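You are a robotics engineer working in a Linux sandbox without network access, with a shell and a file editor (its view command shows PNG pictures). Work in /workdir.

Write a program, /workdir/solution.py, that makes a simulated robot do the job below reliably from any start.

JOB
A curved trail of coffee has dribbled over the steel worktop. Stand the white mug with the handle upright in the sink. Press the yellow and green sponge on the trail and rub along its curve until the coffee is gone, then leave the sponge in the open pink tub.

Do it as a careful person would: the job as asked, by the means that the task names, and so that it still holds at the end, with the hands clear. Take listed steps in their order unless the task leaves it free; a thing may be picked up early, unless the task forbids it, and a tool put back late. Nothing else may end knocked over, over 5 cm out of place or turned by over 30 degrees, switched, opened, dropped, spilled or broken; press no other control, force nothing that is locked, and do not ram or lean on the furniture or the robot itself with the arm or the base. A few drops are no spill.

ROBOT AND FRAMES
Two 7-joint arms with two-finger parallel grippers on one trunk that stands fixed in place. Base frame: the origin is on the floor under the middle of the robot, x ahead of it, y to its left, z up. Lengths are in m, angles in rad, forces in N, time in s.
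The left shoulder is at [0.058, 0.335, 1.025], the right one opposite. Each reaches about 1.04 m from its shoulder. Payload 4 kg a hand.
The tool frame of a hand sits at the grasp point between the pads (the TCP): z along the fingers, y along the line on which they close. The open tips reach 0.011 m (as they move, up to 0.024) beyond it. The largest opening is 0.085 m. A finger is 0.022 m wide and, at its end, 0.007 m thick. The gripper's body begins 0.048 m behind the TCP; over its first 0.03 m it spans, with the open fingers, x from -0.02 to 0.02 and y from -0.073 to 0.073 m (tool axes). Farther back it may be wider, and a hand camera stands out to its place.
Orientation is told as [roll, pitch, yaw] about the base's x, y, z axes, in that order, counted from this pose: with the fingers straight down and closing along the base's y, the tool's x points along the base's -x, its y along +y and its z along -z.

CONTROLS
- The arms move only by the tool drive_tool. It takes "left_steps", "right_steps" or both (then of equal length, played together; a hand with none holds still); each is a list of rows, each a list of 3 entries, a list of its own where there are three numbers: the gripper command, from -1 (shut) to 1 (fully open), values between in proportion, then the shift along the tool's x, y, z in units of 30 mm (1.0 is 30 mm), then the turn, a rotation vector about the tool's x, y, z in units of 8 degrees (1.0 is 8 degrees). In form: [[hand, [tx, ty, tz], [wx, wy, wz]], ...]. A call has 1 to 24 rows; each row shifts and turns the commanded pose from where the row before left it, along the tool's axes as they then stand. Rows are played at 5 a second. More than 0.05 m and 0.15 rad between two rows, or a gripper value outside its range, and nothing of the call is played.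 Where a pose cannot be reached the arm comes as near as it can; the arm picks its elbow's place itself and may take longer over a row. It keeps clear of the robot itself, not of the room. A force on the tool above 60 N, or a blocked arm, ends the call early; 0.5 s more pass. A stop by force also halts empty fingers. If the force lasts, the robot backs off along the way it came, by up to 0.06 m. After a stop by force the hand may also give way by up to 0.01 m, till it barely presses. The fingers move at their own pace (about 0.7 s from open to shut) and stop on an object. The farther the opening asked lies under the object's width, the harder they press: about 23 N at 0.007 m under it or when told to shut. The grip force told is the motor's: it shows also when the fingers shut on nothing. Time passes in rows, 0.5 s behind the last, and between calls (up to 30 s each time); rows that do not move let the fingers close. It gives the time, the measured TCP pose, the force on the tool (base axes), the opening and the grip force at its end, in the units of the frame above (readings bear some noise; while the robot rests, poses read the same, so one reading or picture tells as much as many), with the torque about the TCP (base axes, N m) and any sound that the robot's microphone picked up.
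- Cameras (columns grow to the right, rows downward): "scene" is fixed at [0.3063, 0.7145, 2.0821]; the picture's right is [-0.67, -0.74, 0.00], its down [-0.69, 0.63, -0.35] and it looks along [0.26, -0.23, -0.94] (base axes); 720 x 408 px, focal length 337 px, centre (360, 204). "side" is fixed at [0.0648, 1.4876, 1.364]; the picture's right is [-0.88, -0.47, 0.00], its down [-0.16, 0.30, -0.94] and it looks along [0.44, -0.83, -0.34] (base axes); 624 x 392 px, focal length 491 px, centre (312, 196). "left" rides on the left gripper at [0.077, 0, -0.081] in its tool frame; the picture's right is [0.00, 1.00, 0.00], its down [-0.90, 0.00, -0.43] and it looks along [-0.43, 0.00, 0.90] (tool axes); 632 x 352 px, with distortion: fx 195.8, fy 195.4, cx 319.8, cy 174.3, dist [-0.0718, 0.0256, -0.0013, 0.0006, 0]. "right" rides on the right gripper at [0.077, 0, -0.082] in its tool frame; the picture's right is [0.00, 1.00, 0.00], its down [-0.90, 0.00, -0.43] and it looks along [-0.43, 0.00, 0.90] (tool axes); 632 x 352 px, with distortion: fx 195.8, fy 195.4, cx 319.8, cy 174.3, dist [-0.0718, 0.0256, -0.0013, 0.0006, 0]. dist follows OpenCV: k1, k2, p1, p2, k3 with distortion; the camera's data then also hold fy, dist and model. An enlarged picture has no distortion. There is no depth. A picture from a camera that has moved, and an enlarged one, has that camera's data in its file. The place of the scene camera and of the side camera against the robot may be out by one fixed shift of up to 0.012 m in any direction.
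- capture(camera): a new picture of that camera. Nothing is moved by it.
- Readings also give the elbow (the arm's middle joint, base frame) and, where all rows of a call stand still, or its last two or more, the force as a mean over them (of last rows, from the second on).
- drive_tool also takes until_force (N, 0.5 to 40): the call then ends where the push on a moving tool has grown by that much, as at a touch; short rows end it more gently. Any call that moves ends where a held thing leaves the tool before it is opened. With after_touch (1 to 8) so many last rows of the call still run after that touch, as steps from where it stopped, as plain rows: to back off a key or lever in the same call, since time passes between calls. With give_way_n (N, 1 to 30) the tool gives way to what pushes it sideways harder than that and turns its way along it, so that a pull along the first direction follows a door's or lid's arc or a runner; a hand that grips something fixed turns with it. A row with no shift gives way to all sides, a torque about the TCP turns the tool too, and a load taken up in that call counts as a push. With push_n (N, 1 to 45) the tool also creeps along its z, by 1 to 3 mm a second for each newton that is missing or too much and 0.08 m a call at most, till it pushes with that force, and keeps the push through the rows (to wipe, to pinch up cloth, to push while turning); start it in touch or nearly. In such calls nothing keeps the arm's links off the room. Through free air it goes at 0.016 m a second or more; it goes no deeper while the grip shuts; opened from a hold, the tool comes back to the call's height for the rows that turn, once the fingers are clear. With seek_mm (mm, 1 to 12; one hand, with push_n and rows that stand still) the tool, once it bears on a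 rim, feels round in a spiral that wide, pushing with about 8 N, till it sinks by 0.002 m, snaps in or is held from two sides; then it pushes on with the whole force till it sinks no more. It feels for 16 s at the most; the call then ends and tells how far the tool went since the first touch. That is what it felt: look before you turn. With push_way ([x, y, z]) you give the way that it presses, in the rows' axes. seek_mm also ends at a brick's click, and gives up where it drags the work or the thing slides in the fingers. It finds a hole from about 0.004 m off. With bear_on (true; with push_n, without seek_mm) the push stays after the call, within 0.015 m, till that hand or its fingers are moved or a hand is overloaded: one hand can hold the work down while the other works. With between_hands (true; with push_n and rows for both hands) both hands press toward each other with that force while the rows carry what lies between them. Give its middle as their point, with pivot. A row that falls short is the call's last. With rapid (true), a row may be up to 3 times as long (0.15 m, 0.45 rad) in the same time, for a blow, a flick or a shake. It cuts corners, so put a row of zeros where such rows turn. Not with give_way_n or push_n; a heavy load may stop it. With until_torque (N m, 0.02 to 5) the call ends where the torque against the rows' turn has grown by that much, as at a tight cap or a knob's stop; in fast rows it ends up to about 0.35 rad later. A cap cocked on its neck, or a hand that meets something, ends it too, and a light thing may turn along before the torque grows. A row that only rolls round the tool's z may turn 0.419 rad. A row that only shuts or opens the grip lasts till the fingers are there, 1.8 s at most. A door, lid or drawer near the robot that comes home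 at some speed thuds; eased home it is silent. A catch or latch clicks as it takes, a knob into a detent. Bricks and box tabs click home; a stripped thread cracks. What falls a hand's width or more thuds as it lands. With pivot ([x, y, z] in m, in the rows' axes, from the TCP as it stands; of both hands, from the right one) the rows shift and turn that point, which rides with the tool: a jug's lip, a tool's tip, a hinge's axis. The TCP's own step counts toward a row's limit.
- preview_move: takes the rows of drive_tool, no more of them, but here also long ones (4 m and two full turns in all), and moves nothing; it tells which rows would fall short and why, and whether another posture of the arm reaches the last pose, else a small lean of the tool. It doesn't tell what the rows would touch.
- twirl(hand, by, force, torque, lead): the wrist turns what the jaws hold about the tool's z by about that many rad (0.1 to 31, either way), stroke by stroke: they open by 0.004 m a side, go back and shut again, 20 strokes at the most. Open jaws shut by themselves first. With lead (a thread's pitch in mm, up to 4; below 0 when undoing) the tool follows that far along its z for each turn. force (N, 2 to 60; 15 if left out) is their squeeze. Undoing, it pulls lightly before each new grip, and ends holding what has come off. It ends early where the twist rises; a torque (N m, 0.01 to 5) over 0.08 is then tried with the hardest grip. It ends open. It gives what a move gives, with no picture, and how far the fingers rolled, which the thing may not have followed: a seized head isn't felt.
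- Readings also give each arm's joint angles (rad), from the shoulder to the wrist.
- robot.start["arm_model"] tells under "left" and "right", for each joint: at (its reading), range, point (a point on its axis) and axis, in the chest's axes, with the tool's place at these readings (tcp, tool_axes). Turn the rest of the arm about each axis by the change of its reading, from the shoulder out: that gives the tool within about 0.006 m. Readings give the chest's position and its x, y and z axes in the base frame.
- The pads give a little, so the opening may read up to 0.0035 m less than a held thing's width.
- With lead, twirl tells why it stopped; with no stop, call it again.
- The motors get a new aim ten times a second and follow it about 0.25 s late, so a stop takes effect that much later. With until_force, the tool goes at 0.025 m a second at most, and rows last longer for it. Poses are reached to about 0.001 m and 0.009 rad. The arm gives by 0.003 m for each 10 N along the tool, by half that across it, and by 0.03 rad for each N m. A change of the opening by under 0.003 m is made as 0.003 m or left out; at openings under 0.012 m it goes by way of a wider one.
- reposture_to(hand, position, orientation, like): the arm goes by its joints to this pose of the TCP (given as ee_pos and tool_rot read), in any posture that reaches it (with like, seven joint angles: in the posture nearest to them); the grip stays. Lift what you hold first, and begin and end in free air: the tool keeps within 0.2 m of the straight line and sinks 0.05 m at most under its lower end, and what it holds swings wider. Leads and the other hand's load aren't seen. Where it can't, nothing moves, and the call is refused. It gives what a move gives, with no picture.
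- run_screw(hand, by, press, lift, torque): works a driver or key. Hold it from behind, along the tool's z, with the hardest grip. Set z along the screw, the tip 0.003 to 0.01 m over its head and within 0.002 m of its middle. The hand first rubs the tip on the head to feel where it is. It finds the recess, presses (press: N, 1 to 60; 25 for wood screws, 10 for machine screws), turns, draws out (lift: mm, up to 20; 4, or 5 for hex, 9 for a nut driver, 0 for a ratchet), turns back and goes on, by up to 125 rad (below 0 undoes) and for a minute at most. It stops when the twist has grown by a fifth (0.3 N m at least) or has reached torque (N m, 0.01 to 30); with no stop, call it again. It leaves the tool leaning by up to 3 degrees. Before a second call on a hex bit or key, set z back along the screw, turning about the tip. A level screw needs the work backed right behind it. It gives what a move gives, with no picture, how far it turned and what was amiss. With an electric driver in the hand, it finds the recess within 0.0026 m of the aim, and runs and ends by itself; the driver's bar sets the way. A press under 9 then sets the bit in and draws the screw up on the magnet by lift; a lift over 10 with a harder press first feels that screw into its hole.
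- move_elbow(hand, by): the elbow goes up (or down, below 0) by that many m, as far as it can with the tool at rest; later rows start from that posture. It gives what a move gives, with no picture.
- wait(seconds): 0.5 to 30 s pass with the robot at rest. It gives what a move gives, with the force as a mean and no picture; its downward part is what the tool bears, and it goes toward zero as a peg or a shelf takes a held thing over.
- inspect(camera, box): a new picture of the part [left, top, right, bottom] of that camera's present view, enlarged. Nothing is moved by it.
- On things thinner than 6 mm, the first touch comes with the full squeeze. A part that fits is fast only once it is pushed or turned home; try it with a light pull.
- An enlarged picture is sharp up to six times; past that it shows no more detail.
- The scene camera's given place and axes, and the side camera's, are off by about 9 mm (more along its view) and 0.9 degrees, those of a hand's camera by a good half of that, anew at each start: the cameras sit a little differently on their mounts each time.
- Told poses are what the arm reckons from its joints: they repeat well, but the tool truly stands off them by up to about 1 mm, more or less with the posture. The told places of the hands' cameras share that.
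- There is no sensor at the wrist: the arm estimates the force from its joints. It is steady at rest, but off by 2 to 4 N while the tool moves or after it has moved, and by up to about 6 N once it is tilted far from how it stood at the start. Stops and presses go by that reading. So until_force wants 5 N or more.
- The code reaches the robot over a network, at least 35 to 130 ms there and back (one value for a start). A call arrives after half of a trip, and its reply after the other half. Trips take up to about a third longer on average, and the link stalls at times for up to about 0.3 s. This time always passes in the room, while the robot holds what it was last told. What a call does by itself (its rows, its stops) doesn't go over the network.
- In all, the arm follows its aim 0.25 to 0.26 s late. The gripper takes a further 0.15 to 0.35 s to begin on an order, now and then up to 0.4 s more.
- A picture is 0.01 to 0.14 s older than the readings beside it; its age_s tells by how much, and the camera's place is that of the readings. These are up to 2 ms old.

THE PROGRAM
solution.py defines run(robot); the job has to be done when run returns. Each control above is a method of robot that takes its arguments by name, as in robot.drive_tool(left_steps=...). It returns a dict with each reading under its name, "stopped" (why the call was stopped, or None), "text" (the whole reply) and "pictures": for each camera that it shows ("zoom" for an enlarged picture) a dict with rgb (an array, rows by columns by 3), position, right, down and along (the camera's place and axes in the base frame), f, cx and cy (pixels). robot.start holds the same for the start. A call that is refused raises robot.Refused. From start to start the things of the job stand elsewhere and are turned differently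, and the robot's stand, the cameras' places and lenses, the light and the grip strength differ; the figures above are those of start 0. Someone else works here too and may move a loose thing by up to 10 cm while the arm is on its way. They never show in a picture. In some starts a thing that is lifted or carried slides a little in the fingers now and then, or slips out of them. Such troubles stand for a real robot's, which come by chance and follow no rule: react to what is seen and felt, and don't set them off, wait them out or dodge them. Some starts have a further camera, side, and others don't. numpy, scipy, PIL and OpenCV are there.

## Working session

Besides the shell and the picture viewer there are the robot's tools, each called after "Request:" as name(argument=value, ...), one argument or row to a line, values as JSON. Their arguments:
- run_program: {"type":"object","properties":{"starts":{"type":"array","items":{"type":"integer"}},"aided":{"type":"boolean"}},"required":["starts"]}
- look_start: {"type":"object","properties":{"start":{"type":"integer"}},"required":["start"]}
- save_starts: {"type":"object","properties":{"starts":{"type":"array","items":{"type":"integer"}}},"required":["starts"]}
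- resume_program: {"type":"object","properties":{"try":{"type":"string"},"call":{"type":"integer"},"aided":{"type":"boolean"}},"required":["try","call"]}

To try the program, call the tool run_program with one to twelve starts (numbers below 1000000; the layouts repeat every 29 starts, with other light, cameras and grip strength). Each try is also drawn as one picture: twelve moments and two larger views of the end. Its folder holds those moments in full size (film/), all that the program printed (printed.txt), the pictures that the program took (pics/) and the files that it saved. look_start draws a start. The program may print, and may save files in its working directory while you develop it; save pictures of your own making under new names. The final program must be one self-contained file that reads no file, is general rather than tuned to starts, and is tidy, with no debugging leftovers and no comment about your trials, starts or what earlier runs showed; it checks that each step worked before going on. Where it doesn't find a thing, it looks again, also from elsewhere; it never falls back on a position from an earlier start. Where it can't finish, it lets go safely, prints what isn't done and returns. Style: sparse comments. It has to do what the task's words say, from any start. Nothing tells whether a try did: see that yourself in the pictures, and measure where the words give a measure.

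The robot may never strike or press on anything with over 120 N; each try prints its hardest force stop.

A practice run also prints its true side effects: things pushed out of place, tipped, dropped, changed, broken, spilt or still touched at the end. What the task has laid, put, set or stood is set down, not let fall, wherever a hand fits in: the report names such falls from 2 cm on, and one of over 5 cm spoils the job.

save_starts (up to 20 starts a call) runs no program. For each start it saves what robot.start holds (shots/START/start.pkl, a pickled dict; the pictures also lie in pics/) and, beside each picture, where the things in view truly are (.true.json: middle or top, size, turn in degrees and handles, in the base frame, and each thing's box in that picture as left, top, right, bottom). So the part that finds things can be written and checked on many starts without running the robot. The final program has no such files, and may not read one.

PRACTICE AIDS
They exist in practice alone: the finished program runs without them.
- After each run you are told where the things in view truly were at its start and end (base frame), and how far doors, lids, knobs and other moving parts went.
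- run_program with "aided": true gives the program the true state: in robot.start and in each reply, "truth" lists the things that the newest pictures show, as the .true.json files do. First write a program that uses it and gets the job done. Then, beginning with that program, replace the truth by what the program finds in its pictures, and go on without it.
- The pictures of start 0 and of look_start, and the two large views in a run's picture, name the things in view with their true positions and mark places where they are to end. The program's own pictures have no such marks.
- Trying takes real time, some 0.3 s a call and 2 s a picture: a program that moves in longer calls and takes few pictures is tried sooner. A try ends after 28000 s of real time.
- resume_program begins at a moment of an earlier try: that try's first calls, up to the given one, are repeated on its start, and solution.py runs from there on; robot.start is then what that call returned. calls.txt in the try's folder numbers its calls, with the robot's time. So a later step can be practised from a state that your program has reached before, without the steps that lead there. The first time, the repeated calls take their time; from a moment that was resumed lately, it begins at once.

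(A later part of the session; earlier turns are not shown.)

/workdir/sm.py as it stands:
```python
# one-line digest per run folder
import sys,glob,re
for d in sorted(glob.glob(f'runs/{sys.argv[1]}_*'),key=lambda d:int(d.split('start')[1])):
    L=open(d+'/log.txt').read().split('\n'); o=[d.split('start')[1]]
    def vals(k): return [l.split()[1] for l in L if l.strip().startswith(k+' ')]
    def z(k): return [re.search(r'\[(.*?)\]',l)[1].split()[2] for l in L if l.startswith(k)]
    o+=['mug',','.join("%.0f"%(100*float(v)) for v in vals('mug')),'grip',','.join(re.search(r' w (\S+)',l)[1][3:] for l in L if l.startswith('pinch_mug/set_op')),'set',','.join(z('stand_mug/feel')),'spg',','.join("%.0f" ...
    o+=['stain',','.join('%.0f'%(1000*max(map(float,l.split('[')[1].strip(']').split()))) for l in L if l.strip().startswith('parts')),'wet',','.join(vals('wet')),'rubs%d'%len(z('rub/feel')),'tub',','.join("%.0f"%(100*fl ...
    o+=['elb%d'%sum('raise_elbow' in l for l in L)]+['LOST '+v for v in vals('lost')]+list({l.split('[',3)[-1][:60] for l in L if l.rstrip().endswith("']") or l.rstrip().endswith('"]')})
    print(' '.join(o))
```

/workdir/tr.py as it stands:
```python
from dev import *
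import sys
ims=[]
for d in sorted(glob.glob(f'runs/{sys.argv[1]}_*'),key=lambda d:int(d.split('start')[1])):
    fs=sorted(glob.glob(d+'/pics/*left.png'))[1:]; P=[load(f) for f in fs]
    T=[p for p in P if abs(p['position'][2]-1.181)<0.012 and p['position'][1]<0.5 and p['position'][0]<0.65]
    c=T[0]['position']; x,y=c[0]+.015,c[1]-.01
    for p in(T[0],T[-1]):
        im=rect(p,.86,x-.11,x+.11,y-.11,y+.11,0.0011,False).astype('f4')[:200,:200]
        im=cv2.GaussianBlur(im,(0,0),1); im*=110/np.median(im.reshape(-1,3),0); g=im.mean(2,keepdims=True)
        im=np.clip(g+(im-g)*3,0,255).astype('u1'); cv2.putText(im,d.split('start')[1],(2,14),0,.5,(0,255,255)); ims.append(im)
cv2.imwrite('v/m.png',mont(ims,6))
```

Request:
run_program(
  starts=[124,133,153,162,182,191,113,114,115,143,144,126],
)

```text
start 124: the program ran to its end; ended at 180 s after 92 calls; force stops 0; side effects: none; picture: runs/012_start124/film.png
truly, at the start (base frame, m): mug middle [0.545, 0.313, 0.91], turned 4.0 degrees; sink top [0.715, 0.9, 0.685], turned -90.0 degrees; sponge middle [0.679, 0.422, 0.876]; washing tub middle [0.78, 0.105, 0.923], turned -90.0 degrees; food waste bag middle [0.556, 0.088, 0.891], its own corners [[0.481, 0.183, 0.864], [0.486, -0.005, 0.864], [0.63, 0.01, 0.864], [0.631, 0.167, 0.864]], 63% lying open; draining tray middle [0.55, 0.097, 0.897], turned -90.0 degrees
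truly, at the end (base frame, m): mug middle [0.665, 0.9, 0.735], turned 44.0 degrees; sink top [0.715, 0.9, 0.685], turned -90.0 degrees; sponge middle [0.785, 0.102, 0.88]; washing tub middle [0.78, 0.105, 0.923], turned -90.0 degrees; draining tray middle [0.55, 0.097, 0.897], turned -90.0 degrees; food waste bag middle [0.556, 0.088, 0.891], its own corners [[0.481, 0.183, 0.864], [0.486, -0.005, 0.864], [0.63, 0.01, 0.864], [0.631, 0.167, 0.864]], 63% lying open; sieve middle [0.826, 0.425, 1.182], turned -90.0 degrees
truly, parts that move: tap spout turns from -35 (shut) to 25 (open) degrees: 0 at the start, 0 to 0 on the way, 0 at the end; left sink door turns from 0 (shut) to 95 (open) degrees: 0 at the start, 0 to 0 on the way, 0 at the end; right sink door turns from 0 (shut) to 95 (open) degrees: 0 at the start, 0 to 0 on the way, 0 at the end

start 133: the program ran to its end; ended at 177 s after 92 calls; force stops 0; side effects: none; picture: runs/012_start133/film.png
truly, at the start (base frame, m): mug middle [0.572, 0.266, 0.91], turned -2.0 degrees; sink top [0.765, 0.85, 0.685], turned -90.0 degrees; sponge middle [0.78, 0.38, 0.876]; washing tub middle [0.83, 0.055, 0.923], turned -90.0 degrees; food waste bag middle [0.606, 0.038, 0.891], its own corners [[0.531, 0.133, 0.864], [0.536, -0.055, 0.864], [0.68, -0.04, 0.864], [0.681, 0.117, 0.864]], 63% lying open; draining tray middle [0.6, 0.047, 0.897], turned -90.0 degrees; chopping board middle [0.875, -0.091, 1.09], turned 180.0 degrees
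truly, at the end (base frame, m): mug middle [0.715, 0.842, 0.735], turned 29.0 degrees; sink top [0.765, 0.85, 0.685], turned -90.0 degrees; sponge middle [0.84, 0.05, 0.88]; washing tub middle [0.83, 0.055, 0.923], turned -90.0 degrees; food waste bag middle [0.606, 0.038, 0.891], its own corners [[0.531, 0.133, 0.864], [0.536, -0.055, 0.864], [0.68, -0.04, 0.864], [0.681, 0.117, 0.864]], 63% lying open; draining tray middle [0.6, 0.047, 0.897], turned -90.0 degrees; sieve middle [0.877, 0.375, 1.182], turned -90.0 degrees
truly, parts that move: tap spout turns from -35 (shut) to 25 (open) degrees: 0 at the start, 0 to 0 on the way, 0 at the end; left sink door turns from 0 (shut) to 95 (open) degrees: 0 at the start, 0 to 0 on the way, 0 at the end; right sink door turns from 0 (shut) to 95 (open) degrees: 0 at the start, 0 to 0 on the way, 0 at the end; dish soap pump slides from 0 (shut) to 13 (open) mm: -0 at the start, -0 to -0 on the way, -0 at the end; corner cupboard door turns from 0 (shut) to 95 (open) degrees: 0 at the start, 0 to 0 on the way, 0 at the end

start 153: the program ran to its end; ended at 181 s after 92 calls; force stops 0; side effects: none; picture: runs/012_start153/film.png
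truly, at the start (base frame, m): mug middle [0.545, 0.313, 0.91], turned 4.0 degrees; sink top [0.715, 0.9, 0.685], turned -90.0 degrees; sponge middle [0.679, 0.422, 0.876]; washing tub middle [0.78, 0.105, 0.923], turned -90.0 degrees; food waste bag middle [0.556, 0.088, 0.891], its own corners [[0.481, 0.183, 0.864], [0.486, -0.005, 0.864], [0.63, 0.01, 0.864], [0.631, 0.167, 0.864]], 63% lying open; draining tray middle [0.55, 0.097, 0.897], turned -90.0 degrees
truly, at the end (base frame, m): mug middle [0.667, 0.893, 0.735], turned 41.0 degrees; sink top [0.715, 0.9, 0.685], turned -90.0 degrees; sponge middle [0.779, 0.107, 0.88]; washing tub middle [0.78, 0.105, 0.923], turned -90.0 degrees; draining tray middle [0.55, 0.097, 0.897], turned -90.0 degrees; food waste bag middle [0.556, 0.088, 0.891], its own corners [[0.481, 0.183, 0.864], [0.486, -0.005, 0.864], [0.63, 0.01, 0.864], [0.631, 0.167, 0.864]], 63% lying open; sieve middle [0.827, 0.425, 1.182], turned -90.0 degrees
truly, parts that move: tap spout turns from -35 (shut) to 25 (open) degrees: 0 at the start, 0 to 0 on the way, 0 at the end; left sink door turns from 0 (shut) to 95 (open) degrees: 0 at the start, 0 to 0 on the way, 0 at the end; right sink door turns from 0 (shut) to 95 (open) degrees: 0 at the start, 0 to 0 on the way, 0 at the end

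start 162: the program ran to its end; ended at 187 s after 94 calls; force stops 0; side effects: none; picture: runs/012_start162/film.png
truly, at the start (base frame, m): mug middle [0.572, 0.266, 0.91], turned -2.0 degrees; sink top [0.765, 0.85, 0.685], turned -90.0 degrees; sponge middle [0.78, 0.38, 0.876]; washing tub middle [0.83, 0.055, 0.923], turned -90.0 degrees; food waste bag middle [0.606, 0.038, 0.891], its own corners [[0.531, 0.133, 0.864], [0.536, -0.055, 0.864], [0.68, -0.04, 0.864], [0.681, 0.117, 0.864]], 63% lying open; draining tray middle [0.6, 0.047, 0.897], turned -90.0 degrees; chopping board middle [0.875, -0.091, 1.09], turned 180.0 degrees
truly, at the end (base frame, m): mug middle [0.721, 0.836, 0.735], turned 20.0 degrees; sink top [0.765, 0.85, 0.685], turned -90.0 degrees; sponge middle [0.847, 0.046, 0.88]; washing tub middle [0.83, 0.055, 0.923], turned -90.0 degrees; draining tray middle [0.6, 0.047, 0.897], turned -90.0 degrees; food waste bag middle [0.606, 0.038, 0.891], its own corners [[0.531, 0.133, 0.864], [0.536, -0.055, 0.864], [0.68, -0.04, 0.864], [0.681, 0.117, 0.864]], 63% lying open; sieve middle [0.877, 0.375, 1.182], turned -90.0 degrees
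truly, parts that move: tap spout turns from -35 (shut) to 25 (open) degrees: 0 at the start, 0 to 0 on the way, 0 at the end; left sink door turns from 0 (shut) to 95 (open) degrees: 0 at the start, 0 to 0 on the way, 0 at the end; right sink door turns from 0 (shut) to 95 (open) degrees: 0 at the start, 0 to 0 on the way, 0 at the end; dish soap pump slides from 0 (shut) to 13 (open) mm: -0 at the start, -0 to -0 on the way, -0 at the end; corner cupboard door turns from 0 (shut) to 95 (open) degrees: 0 at the start, 0 to 0 on the way, 0 at the end

start 182: the program ran to its end; ended at 157 s after 83 calls; force stops 0; side effects: none; picture: runs/012_start182/film.png
truly, at the start (base frame, m): mug middle [0.545, 0.313, 0.91], turned 4.0 degrees; sink top [0.715, 0.9, 0.685], turned -90.0 degrees; sponge middle [0.679, 0.422, 0.876]; washing tub middle [0.78, 0.105, 0.923], turned -90.0 degrees; food waste bag middle [0.556, 0.088, 0.891], its own corners [[0.481, 0.183, 0.864], [0.486, -0.005, 0.864], [0.63, 0.01, 0.864], [0.631, 0.167, 0.864]], 63% lying open; draining tray middle [0.55, 0.097, 0.897], turned -90.0 degrees; chopping board middle [0.825, -0.041, 1.09], turned 180.0 degrees
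truly, at the end (base frame, m): mug middle [0.668, 0.896, 0.735], turned 40.0 degrees; sink top [0.715, 0.9, 0.685], turned -90.0 degrees; sponge middle [0.781, 0.104, 0.88]; washing tub middle [0.78, 0.105, 0.923], turned -90.0 degrees; draining tray middle [0.55, 0.097, 0.897], turned -90.0 degrees; food waste bag middle [0.556, 0.088, 0.891], its own corners [[0.481, 0.183, 0.864], [0.486, -0.005, 0.864], [0.63, 0.01, 0.864], [0.631, 0.167, 0.864]], 63% lying open; sieve middle [0.827, 0.425, 1.182], turned -90.0 degrees
truly, parts that move: tap spout turns from -35 (shut) to 25 (open) degrees: 0 at the start, 0 to 0 on the way, 0 at the end; left sink door turns from 0 (shut) to 95 (open) degrees: 0 at the start, 0 to 0 on the way, 0 at the end; right sink door turns from 0 (shut) to 95 (open) degrees: 0 at the start, 0 to 0 on the way, 0 at the end; corner cupboard door turns from 0 (shut) to 95 (open) degrees: 0 at the start, 0 to 0 on the way, 0 at the end

start 191: the program ran to its end; ended at 165 s after 83 calls; force stops 0; side effects: none; picture: runs/012_start191/film.png
truly, at the start (base frame, m): mug middle [0.572, 0.266, 0.91], turned -2.0 degrees; sink top [0.765, 0.85, 0.685], turned -90.0 degrees; sponge middle [0.78, 0.38, 0.876]; washing tub middle [0.83, 0.055, 0.923], turned -90.0 degrees; food waste bag middle [0.606, 0.038, 0.891], its own corners [[0.531, 0.133, 0.864], [0.536, -0.055, 0.864], [0.68, -0.04, 0.864], [0.681, 0.117, 0.864]], 63% lying open; draining tray middle [0.6, 0.047, 0.897], turned -90.0 degrees
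truly, at the end (base frame, m): mug middle [0.716, 0.851, 0.735], turned 33.0 degrees; sink top [0.765, 0.85, 0.685], turned -90.0 degrees; sponge middle [0.843, 0.051, 0.88]; washing tub middle [0.83, 0.055, 0.923], turned -90.0 degrees; draining tray middle [0.6, 0.047, 0.897], turned -90.0 degrees; food waste bag middle [0.606, 0.038, 0.891], its own corners [[0.531, 0.133, 0.864], [0.536, -0.055, 0.864], [0.68, -0.04, 0.864], [0.681, 0.117, 0.864]], 63% lying open; sieve middle [0.877, 0.375, 1.182], turned -90.0 degrees
truly, parts that move: tap spout turns from -35 (shut) to 25 (open) degrees: 0 at the start, 0 to 0 on the way, 0 at the end; left sink door turns from 0 (shut) to 95 (open) degrees: 0 at the start, 0 to 0 on the way, 0 at the end; right sink door turns from 0 (shut) to 95 (open) degrees: 0 at the start, 0 to 0 on the way, 0 at the end; dish soap pump slides from 0 (shut) to 13 (open) mm: -0 at the start, -0 to -0 on the way, -0 at the end; corner cupboard door turns from 0 (shut) to 95 (open) degrees: 0 at the start, 0 to 0 on the way, 0 at the end

start 113: the program ran to its end; ended at 134 s after 77 calls; force stops 0; side effects: none; picture: runs/012_start113/film.png
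truly, at the start (base frame, m): mug middle [0.65, 0.263, 0.91], turned 60.0 degrees; sink top [0.715, 0.85, 0.685], turned -90.0 degrees; sponge middle [0.73, 0.38, 0.876]; washing tub middle [0.78, 0.055, 0.923], turned -90.0 degrees; food waste bag middle [0.556, 0.038, 0.891], its own corners [[0.481, 0.133, 0.864], [0.486, -0.055, 0.864], [0.63, -0.04, 0.864], [0.631, 0.117, 0.864]], 63% lying open; draining tray middle [0.55, 0.047, 0.897], turned -90.0 degrees; chopping board middle [0.825, -0.091, 1.09], turned 180.0 degrees
truly, at the end (base frame, m): mug middle [0.658, 0.826, 0.735], turned 79.0 degrees; sink top [0.715, 0.85, 0.685], turned -90.0 degrees; sponge middle [0.785, 0.054, 0.88]; washing tub middle [0.78, 0.055, 0.923], turned -90.0 degrees; food waste bag middle [0.556, 0.038, 0.891], its own corners [[0.481, 0.133, 0.864], [0.486, -0.055, 0.864], [0.63, -0.04, 0.864], [0.631, 0.117, 0.864]], 63% lying open; draining tray middle [0.55, 0.047, 0.897], turned -90.0 degrees; sieve middle [0.827, 0.375, 1.182], turned -90.0 degrees
truly, parts that move: tap spout turns from -35 (shut) to 25 (open) degrees: 0 at the start, 0 to 0 on the way, 0 at the end; left sink door turns from 0 (shut) to 95 (open) degrees: 0 at the start, 0 to 0 on the way, 0 at the end; right sink door turns from 0 (shut) to 95 (open) degrees: 0 at the start, 0 to 0 on the way, 0 at the end; dish soap pump slides from 0 (shut) to 13 (open) mm: -0 at the start, -0 to -0 on the way, -0 at the end; corner cupboard door turns from 0 (shut) to 95 (open) degrees: 0 at the start, 0 to 0 on the way, 0 at the end

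start 114: the program ran to its end; ended at 154 s after 85 calls; force stops 0; side effects: none; picture: runs/012_start114/film.png
truly, at the start (base frame, m): mug middle [0.65, 0.263, 0.91], turned 60.0 degrees; sink top [0.715, 0.85, 0.685], turned -90.0 degrees; sponge middle [0.73, 0.38, 0.876]; washing tub middle [0.78, 0.055, 0.923], turned -90.0 degrees; food waste bag middle [0.556, 0.038, 0.891], its own corners [[0.481, 0.133, 0.864], [0.486, -0.055, 0.864], [0.63, -0.04, 0.864], [0.631, 0.117, 0.864]], 63% lying open; draining tray middle [0.55, 0.047, 0.897], turned -90.0 degrees
truly, at the end (base frame, m): mug middle [0.663, 0.86, 0.735], turned 74.0 degrees; sink top [0.715, 0.85, 0.685], turned -90.0 degrees; sponge middle [0.787, 0.051, 0.88]; washing tub middle [0.78, 0.055, 0.923], turned -90.0 degrees; sieve middle [0.827, 0.375, 1.182], turned -90.0 degrees; draining tray middle [0.55, 0.047, 0.897], turned -90.0 degrees; food waste bag middle [0.556, 0.038, 0.891], its own corners [[0.481, 0.133, 0.864], [0.486, -0.055, 0.864], [0.63, -0.04, 0.864], [0.631, 0.117, 0.864]], 63% lying open
truly, parts that move: tap spout turns from -35 (shut) to 25 (open) degrees: 0 at the start, 0 to 0 on the way, 0 at the end; left sink door turns from 0 (shut) to 95 (open) degrees: 0 at the start, 0 to 0 on the way, 0 at the end; right sink door turns from 0 (shut) to 95 (open) degrees: 0 at the start, 0 to 0 on the way, 0 at the end; corner cupboard door turns from 0 (shut) to 95 (open) degrees: 0 at the start, 0 to 0 on the way, 0 at the end

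start 115: the program ran to its end; ended at 186 s after 101 calls; force stops 0; side effects: none; picture: runs/012_start115/film.png
truly, at the start (base frame, m): mug middle [0.65, 0.263, 0.91], turned 60.0 degrees; sink top [0.715, 0.85, 0.685], turned -90.0 degrees; sponge middle [0.73, 0.38, 0.876]; washing tub middle [0.78, 0.055, 0.923], turned -90.0 degrees; food waste bag middle [0.556, 0.038, 0.891], its own corners [[0.481, 0.133, 0.864], [0.486, -0.055, 0.864], [0.63, -0.04, 0.864], [0.631, 0.117, 0.864]], 63% lying open; draining tray middle [0.55, 0.047, 0.897], turned -90.0 degrees
truly, at the end (base frame, m): mug middle [0.657, 0.852, 0.735], turned 73.0 degrees; sink top [0.715, 0.85, 0.685], turned -90.0 degrees; sponge middle [0.783, 0.054, 0.88]; washing tub middle [0.78, 0.055, 0.923], turned -90.0 degrees; food waste bag middle [0.556, 0.038, 0.891], its own corners [[0.481, 0.133, 0.864], [0.486, -0.055, 0.864], [0.63, -0.04, 0.864], [0.631, 0.117, 0.864]], 63% lying open; draining tray middle [0.55, 0.047, 0.897], turned -90.0 degrees; sieve middle [0.827, 0.375, 1.182], turned -90.0 degrees
truly, parts that move: tap spout turns from -35 (shut) to 25 (open) degrees: 0 at the start, 0 to 0 on the way, 0 at the end; left sink door turns from 0 (shut) to 95 (open) degrees: 0 at the start, 0 to 0 on the way, 0 at the end; right sink door turns from 0 (shut) to 95 (open) degrees: 0 at the start, 0 to 0 on the way, 0 at the end; dish soap pump slides from 0 (shut) to 13 (open) mm: -0 at the start, -0 to -0 on the way, -0 at the end; corner cupboard door turns from 0 (shut) to 95 (open) degrees: 0 at the start, 0 to 0 on the way, 0 at the end
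LOST mug

start 143: the program ran to its end; ended at 158 s after 85 calls; force stops 0; side effects: none; picture: runs/012_start143/film.png
truly, at the start (base frame, m): mug middle [0.65, 0.263, 0.91], turned 60.0 degrees; sink top [0.715, 0.85, 0.685], turned -90.0 degrees; sponge middle [0.73, 0.38, 0.876]; washing tub middle [0.78, 0.055, 0.923], turned -90.0 degrees; food waste bag middle [0.556, 0.038, 0.891], its own corners [[0.481, 0.133, 0.864], [0.486, -0.055, 0.864], [0.63, -0.04, 0.864], [0.631, 0.117, 0.864]], 63% lying open; draining tray middle [0.55, 0.047, 0.897], turned -90.0 degrees
truly, at the end (base frame, m): mug middle [0.658, 0.829, 0.735], turned 70.0 degrees; sink top [0.715, 0.85, 0.685], turned -90.0 degrees; sponge middle [0.78, 0.053, 0.88]; washing tub middle [0.78, 0.055, 0.923], turned -90.0 degrees; sieve middle [0.827, 0.375, 1.182], turned -90.0 degrees; draining tray middle [0.55, 0.047, 0.897], turned -90.0 degrees; food waste bag middle [0.556, 0.038, 0.891], its own corners [[0.481, 0.133, 0.864], [0.486, -0.055, 0.864], [0.63, -0.04, 0.864], [0.631, 0.117, 0.864]], 63% lying open
truly, parts that move: tap spout turns from -35 (shut) to 25 (open) degrees: 0 at the start, 0 to 0 on the way, 0 at the end; left sink door turns from 0 (shut) to 95 (open) degrees: 0 at the start, 0 to 0 on the way, 0 at the end; right sink door turns from 0 (shut) to 95 (open) degrees: 0 at the start, 0 to 0 on the way, 0 at the end; dish soap pump slides from 0 (shut) to 13 (open) mm: -0 at the start, -0 to -0 on the way, -0 at the end; corner cupboard door turns from 0 (shut) to 95 (open) degrees: 0 at the start, 0 to 0 on the way, 0 at the end

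start 144: the program ran to its end; ended at 136 s after 77 calls; force stops 0; side effects: none; picture: runs/012_start144/film.png
truly, at the start (base frame, m): mug middle [0.65, 0.263, 0.91], turned 60.0 degrees; sink top [0.715, 0.85, 0.685], turned -90.0 degrees; sponge middle [0.73, 0.38, 0.876]; washing tub middle [0.78, 0.055, 0.923], turned -90.0 degrees; fridge freezer door middle [0.508, -0.568, 1.265], turned to 0.0 degrees (shut 0.0, open 112.0)
truly, at the end (base frame, m): mug middle [0.66, 0.845, 0.735], turned 74.0 degrees; sink top [0.715, 0.85, 0.685], turned -90.0 degrees; sponge middle [0.788, 0.049, 0.88]; washing tub middle [0.78, 0.055, 0.923], turned -90.0 degrees; fridge freezer door middle [0.508, -0.568, 1.265], turned to 0.0 degrees (shut 0.0, open 112.0); sieve middle [0.827, 0.375, 1.182], turned -90.0 degrees; draining tray middle [0.55, 0.047, 0.897], turned -90.0 degrees; food waste bag middle [0.556, 0.038, 0.891], its own corners [[0.481, 0.133, 0.864], [0.486, -0.055, 0.864], [0.63, -0.04, 0.864], [0.631, 0.117, 0.864]], 63% lying open
truly, parts that move: fridge freezer door turns from 0 (shut) to 112 (open) degrees: 0 at the start, 0 to 0 on the way, 0 at the end; tap spout turns from -35 (shut) to 25 (open) degrees: 0 at the start, 0 to 0 on the way, 0 at the end; left sink door turns from 0 (shut) to 95 (open) degrees: 0 at the start, 0 to 0 on the way, 0 at the end; right sink door turns from 0 (shut) to 95 (open) degrees: 0 at the start, 0 to 0 on the way, 0 at the end; dish soap pump slides from 0 (shut) to 13 (open) mm: -0 at the start, -0 to -0 on the way, -0 at the end; corner cupboard door turns from 0 (shut) to 95 (open) degrees: 0 at the start, 0 to 0 on the way, 0 at the end

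start 126: the program ran to its end; ended at 136 s after 77 calls; force stops 0; side effects: none; picture: runs/012_start126/film.png
truly, at the start (base frame, m): mug middle [0.65, 0.313, 0.91], turned 60.0 degrees; sink top [0.715, 0.9, 0.685], turned -90.0 degrees; sponge middle [0.674, 0.444, 0.876]; washing tub middle [0.78, 0.105, 0.923], turned -90.0 degrees; food waste bag middle [0.556, 0.088, 0.891], its own corners [[0.481, 0.183, 0.864], [0.486, -0.005, 0.864], [0.63, 0.01, 0.864], [0.631, 0.167, 0.864]], 63% lying open; draining tray middle [0.55, 0.097, 0.897], turned -90.0 degrees; sieve middle [0.827, 0.425, 1.182], turned -90.0 degrees
truly, at the end (base frame, m): mug middle [0.655, 0.901, 0.735], turned 70.0 degrees; sink top [0.715, 0.9, 0.685], turned -90.0 degrees; sponge middle [0.783, 0.102, 0.88]; washing tub middle [0.78, 0.105, 0.923], turned -90.0 degrees; draining tray middle [0.55, 0.097, 0.897], turned -90.0 degrees; food waste bag middle [0.556, 0.088, 0.891], its own corners [[0.481, 0.183, 0.864], [0.486, -0.005, 0.864], [0.63, 0.01, 0.864], [0.631, 0.167, 0.864]], 63% lying open; sieve middle [0.827, 0.425, 1.182], turned -90.0 degrees
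truly, parts that move: tap spout turns from -35 (shut) to 25 (open) degrees: 0 at the start, 0 to 0 on the way, 0 at the end; left sink door turns from 0 (shut) to 95 (open) degrees: 0 at the start, 0 to 0 on the way, 0 at the end; right sink door turns from 0 (shut) to 95 (open) degrees: 0 at the start, 0 to 0 on the way, 0 at the end; corner cupboard door turns from 0 (shut) to 95 (open) degrees: 0 at the start, 0 to 0 on the way, 0 at the end
```

```bash
cd /workdir && python sm.py 012; python tr.py 012; grep -n -B14 -A30 "lost" runs/012_start115/log.txt | cut -c1-200
```

```text
113 mug 79,92,94,73,100 grip 071 set 0.775 spg 10,5,4,3,5 stain 46,10,4 wet 0,0,0 rubs3 tub 57,74,74 lay 0.9 elb0
114 mug 76,90,89,69,100 grip 075 set 0.787 spg 6,8,5,6,6 stain 49,18,5,5 wet 0,0,0,0 rubs4 tub 58,76,74 lay 0.893 elb0
115 mug 79,91,93,75,87,96,94,76,99 grip 081,075 set 0.773 spg 11,7,4,4,4 stain 49,13,4,5 wet 0,0,0,0 rubs4 tub 61,75,74 lay 0.9 elb0 LOST mug
124 mug 96,92,73,93,76,100 grip 08 set 0.773 spg 6,7,5,4,4 stain 12,9 wet 0,0 rubs6 tub 66,76,76 lay 0.899 elb0
126 mug 81,89,88,78,100 grip 076 set 0.773 spg 6,7,6,4,3 stain 50,13,7 wet 0,0,0 rubs3 tub 63,77,76 lay 0.9 elb0
133 mug 93,92,87,93,80,100 grip 088 set 0.774 spg 13,5,7,4,6 stain 9,8 wet 0,0 rubs6 tub 58,77,74 lay 0.898 elb0
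143 mug 78,91,93,79,100 grip 067 set 0.774 spg 7,5,5,3,4 stain 46,22,10,5 wet 0,0,0,0 rubs4 tub 58,75,74 lay 0.898 elb0
144 mug 80,89,86,76,100 grip 075 set 0.774 spg 7,8,4,5,4 stain 50,14,8 wet 0,0,0 rubs3 tub 55,74,73 lay 0.894 elb0
153 mug 96,93,68,91,82,100 grip 084 set 0.774 spg 7,6,6,3,3 stain 7,8 wet 0,0 rubs6 tub 63,75,74 lay 0.895 elb0
162 mug 96,89,95,100,93,74,100 grip 084 set 0.774 spg 11,7,6,5,4 stain 7,6 wet 0,0 rubs6 tub 55,76,74 lay 0.902 elb0
182 mug 96,91,75,100 grip 084 set 0.774 spg 6,6,5,2,5 stain 50,21,8,7 wet 0,0,0,0 rubs4 tub 65,74,75 lay 0.897 elb0
191 mug 92,93,75,100 grip 085 set 0.773 spg 3,4,4,3,4 stain 51,22,8,7 wet 0,0,0,0 rubs4 tub 59,79,77 lay 0.897 elb0
19-hover_over_mug/move 23.4 [0.603 0.278 1.045] -170 [14.  3.] w 0.0464 0.1 e0.10 Fz 1.0  
20-       pic [-0.005  0.009  0.003]
21-       mug 0.912
22-       handle 0.4
23-hover_over_mug/move 25.0 [0.595 0.262 1.046] -150 [12.  7.] w 0.0464 0.1 e0.08 Fz -0.3  
24-       pic [-0.005  0.009  0.003]
25-       mug 0.931
26-       handle 0.4
27-take_mug/move 26.2 [0.621 0.281 0.987] -150 [12.  7.] w 0.0464 0.0 e0.09 Fz 0.1  
28-       pic [-0.005  0.009  0.003]
29-       mug 0.754
30-pinch_mug/feel 28.7 [0.622 0.281 0.945] -150 [12.  7.] w 0.0464 0.0 e0.09 Fz 0.7  
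31-pinch_mug/set_opening 30.9 [0.623 0.28  0.947] -150 [13.  7.] w 0.0081 28.6 e0.09 Fz 3.4  
32-rise/move 31.9 [0.622 0.281 0.998] -150 [12.  7.] w 0.0087 0.1 e0.09 Fz -1.0  
33:       lost mug
34-       pic [-0.005  0.009  0.003]
35-release/set_opening 34.2 [0.622 0.281 0.999] -150 [12.  7.] w 0.0464 0.1 e0.09 Fz 0.5  
36-rise/move 35.2 [0.622 0.281 1.04 ] -150 [12.  7.] w 0.0464 0.1 e0.09 Fz -0.5  
37-look_from/move 40.5 [0.575 0.412 1.141] -9 [5. 1.] w 0.0853 0.1 e0.02 Fz -0.1  
38-       pic [-0.005  0.009  0.003]
39-look_from/move 43.1 [0.575 0.243 1.139] -27 [ 5. -1.] w 0.0853 0.0 e0.03 Fz 0.2  
40-       pic [-0.005  0.009  0.003]
41-       mug 0.866
42-hover_over_mug/move 48.7 [0.586 0.297 1.044] -170 [14.  2.] w 0.0464 0.0 e0.09 Fz 0.8  
43-       pic [-0.005  0.009  0.003]
44-       mug 0.965
45-       handle 0.4
46-hover_over_mug/move 50.7 [0.575 0.277 1.044] -140 [11.  9.] w 0.0464 0.1 e0.07 Fz 0.5  
47-       pic [-0.005  0.009  0.003]
48-       mug 0.945
49-       handle 0.4
50-take_mug/move 51.9 [0.599 0.296 0.99 ] -140 [11.  9.] w 0.0464 0.1 e0.08 Fz 0.7  
51-       pic [-0.005  0.009  0.003]
52-       mug 0.765
53-pinch_mug/feel 54.5 [0.599 0.297 0.945] -140 [11.  9.] w 0.0464 0.0 e0.08 Fz 2.3  
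54-pinch_mug/set_opening 56.6 [0.6   0.296 0.947] -140 [11.  9.] w 0.0075 29.0 e0.08 Fz 4.6  
55-rise/move 58.4 [0.599 0.296 0.998] -140 [11.  9.] w 0.0075 28.8 e0.08 Fz -4.5  
56-stand_mug/move 60.8 [0.631 0.602 0.999] -140 [11.  9.] w 0.0075 29.0 e0.08 Fz -4.0  
57-stand_mug/move 63.2 [0.629 0.856 0.87 ] -140 [11.  9.] w 0.0072 28.2 e0.04 Fz -2.5  
58-stand_mug/move 64.1 [0.629 0.857 0.821] -140 [11.  9.] w 0.0072 29.1 e0.05 Fz -0.7  
59-stand_mug/feel 67.2 [0.629 0.857 0.773] -140 [11.  9.] w 0.0072 29.4 e0.05 Fz -0.2 stopped in row 4 (left hand): TOUCH 
60-release/set_opening 69.2 [0.629 0.857 0.773] -140 [11.  9.] w 0.0397 0.0 e0.06 Fz 0.4  
61-stand_mug/move 70.2 [0.629 0.856 0.833] -140 [11.  9.] w 0.0397 0.0 e0.05 Fz 0.7  
62-stand_mug/move 71.8 [0.628 0.729 0.948] -140 [11.  9.] w 0.0397 0.2 e0.07 Fz -0.3  
63-       pic [-0.005  0.009  0.003]
```

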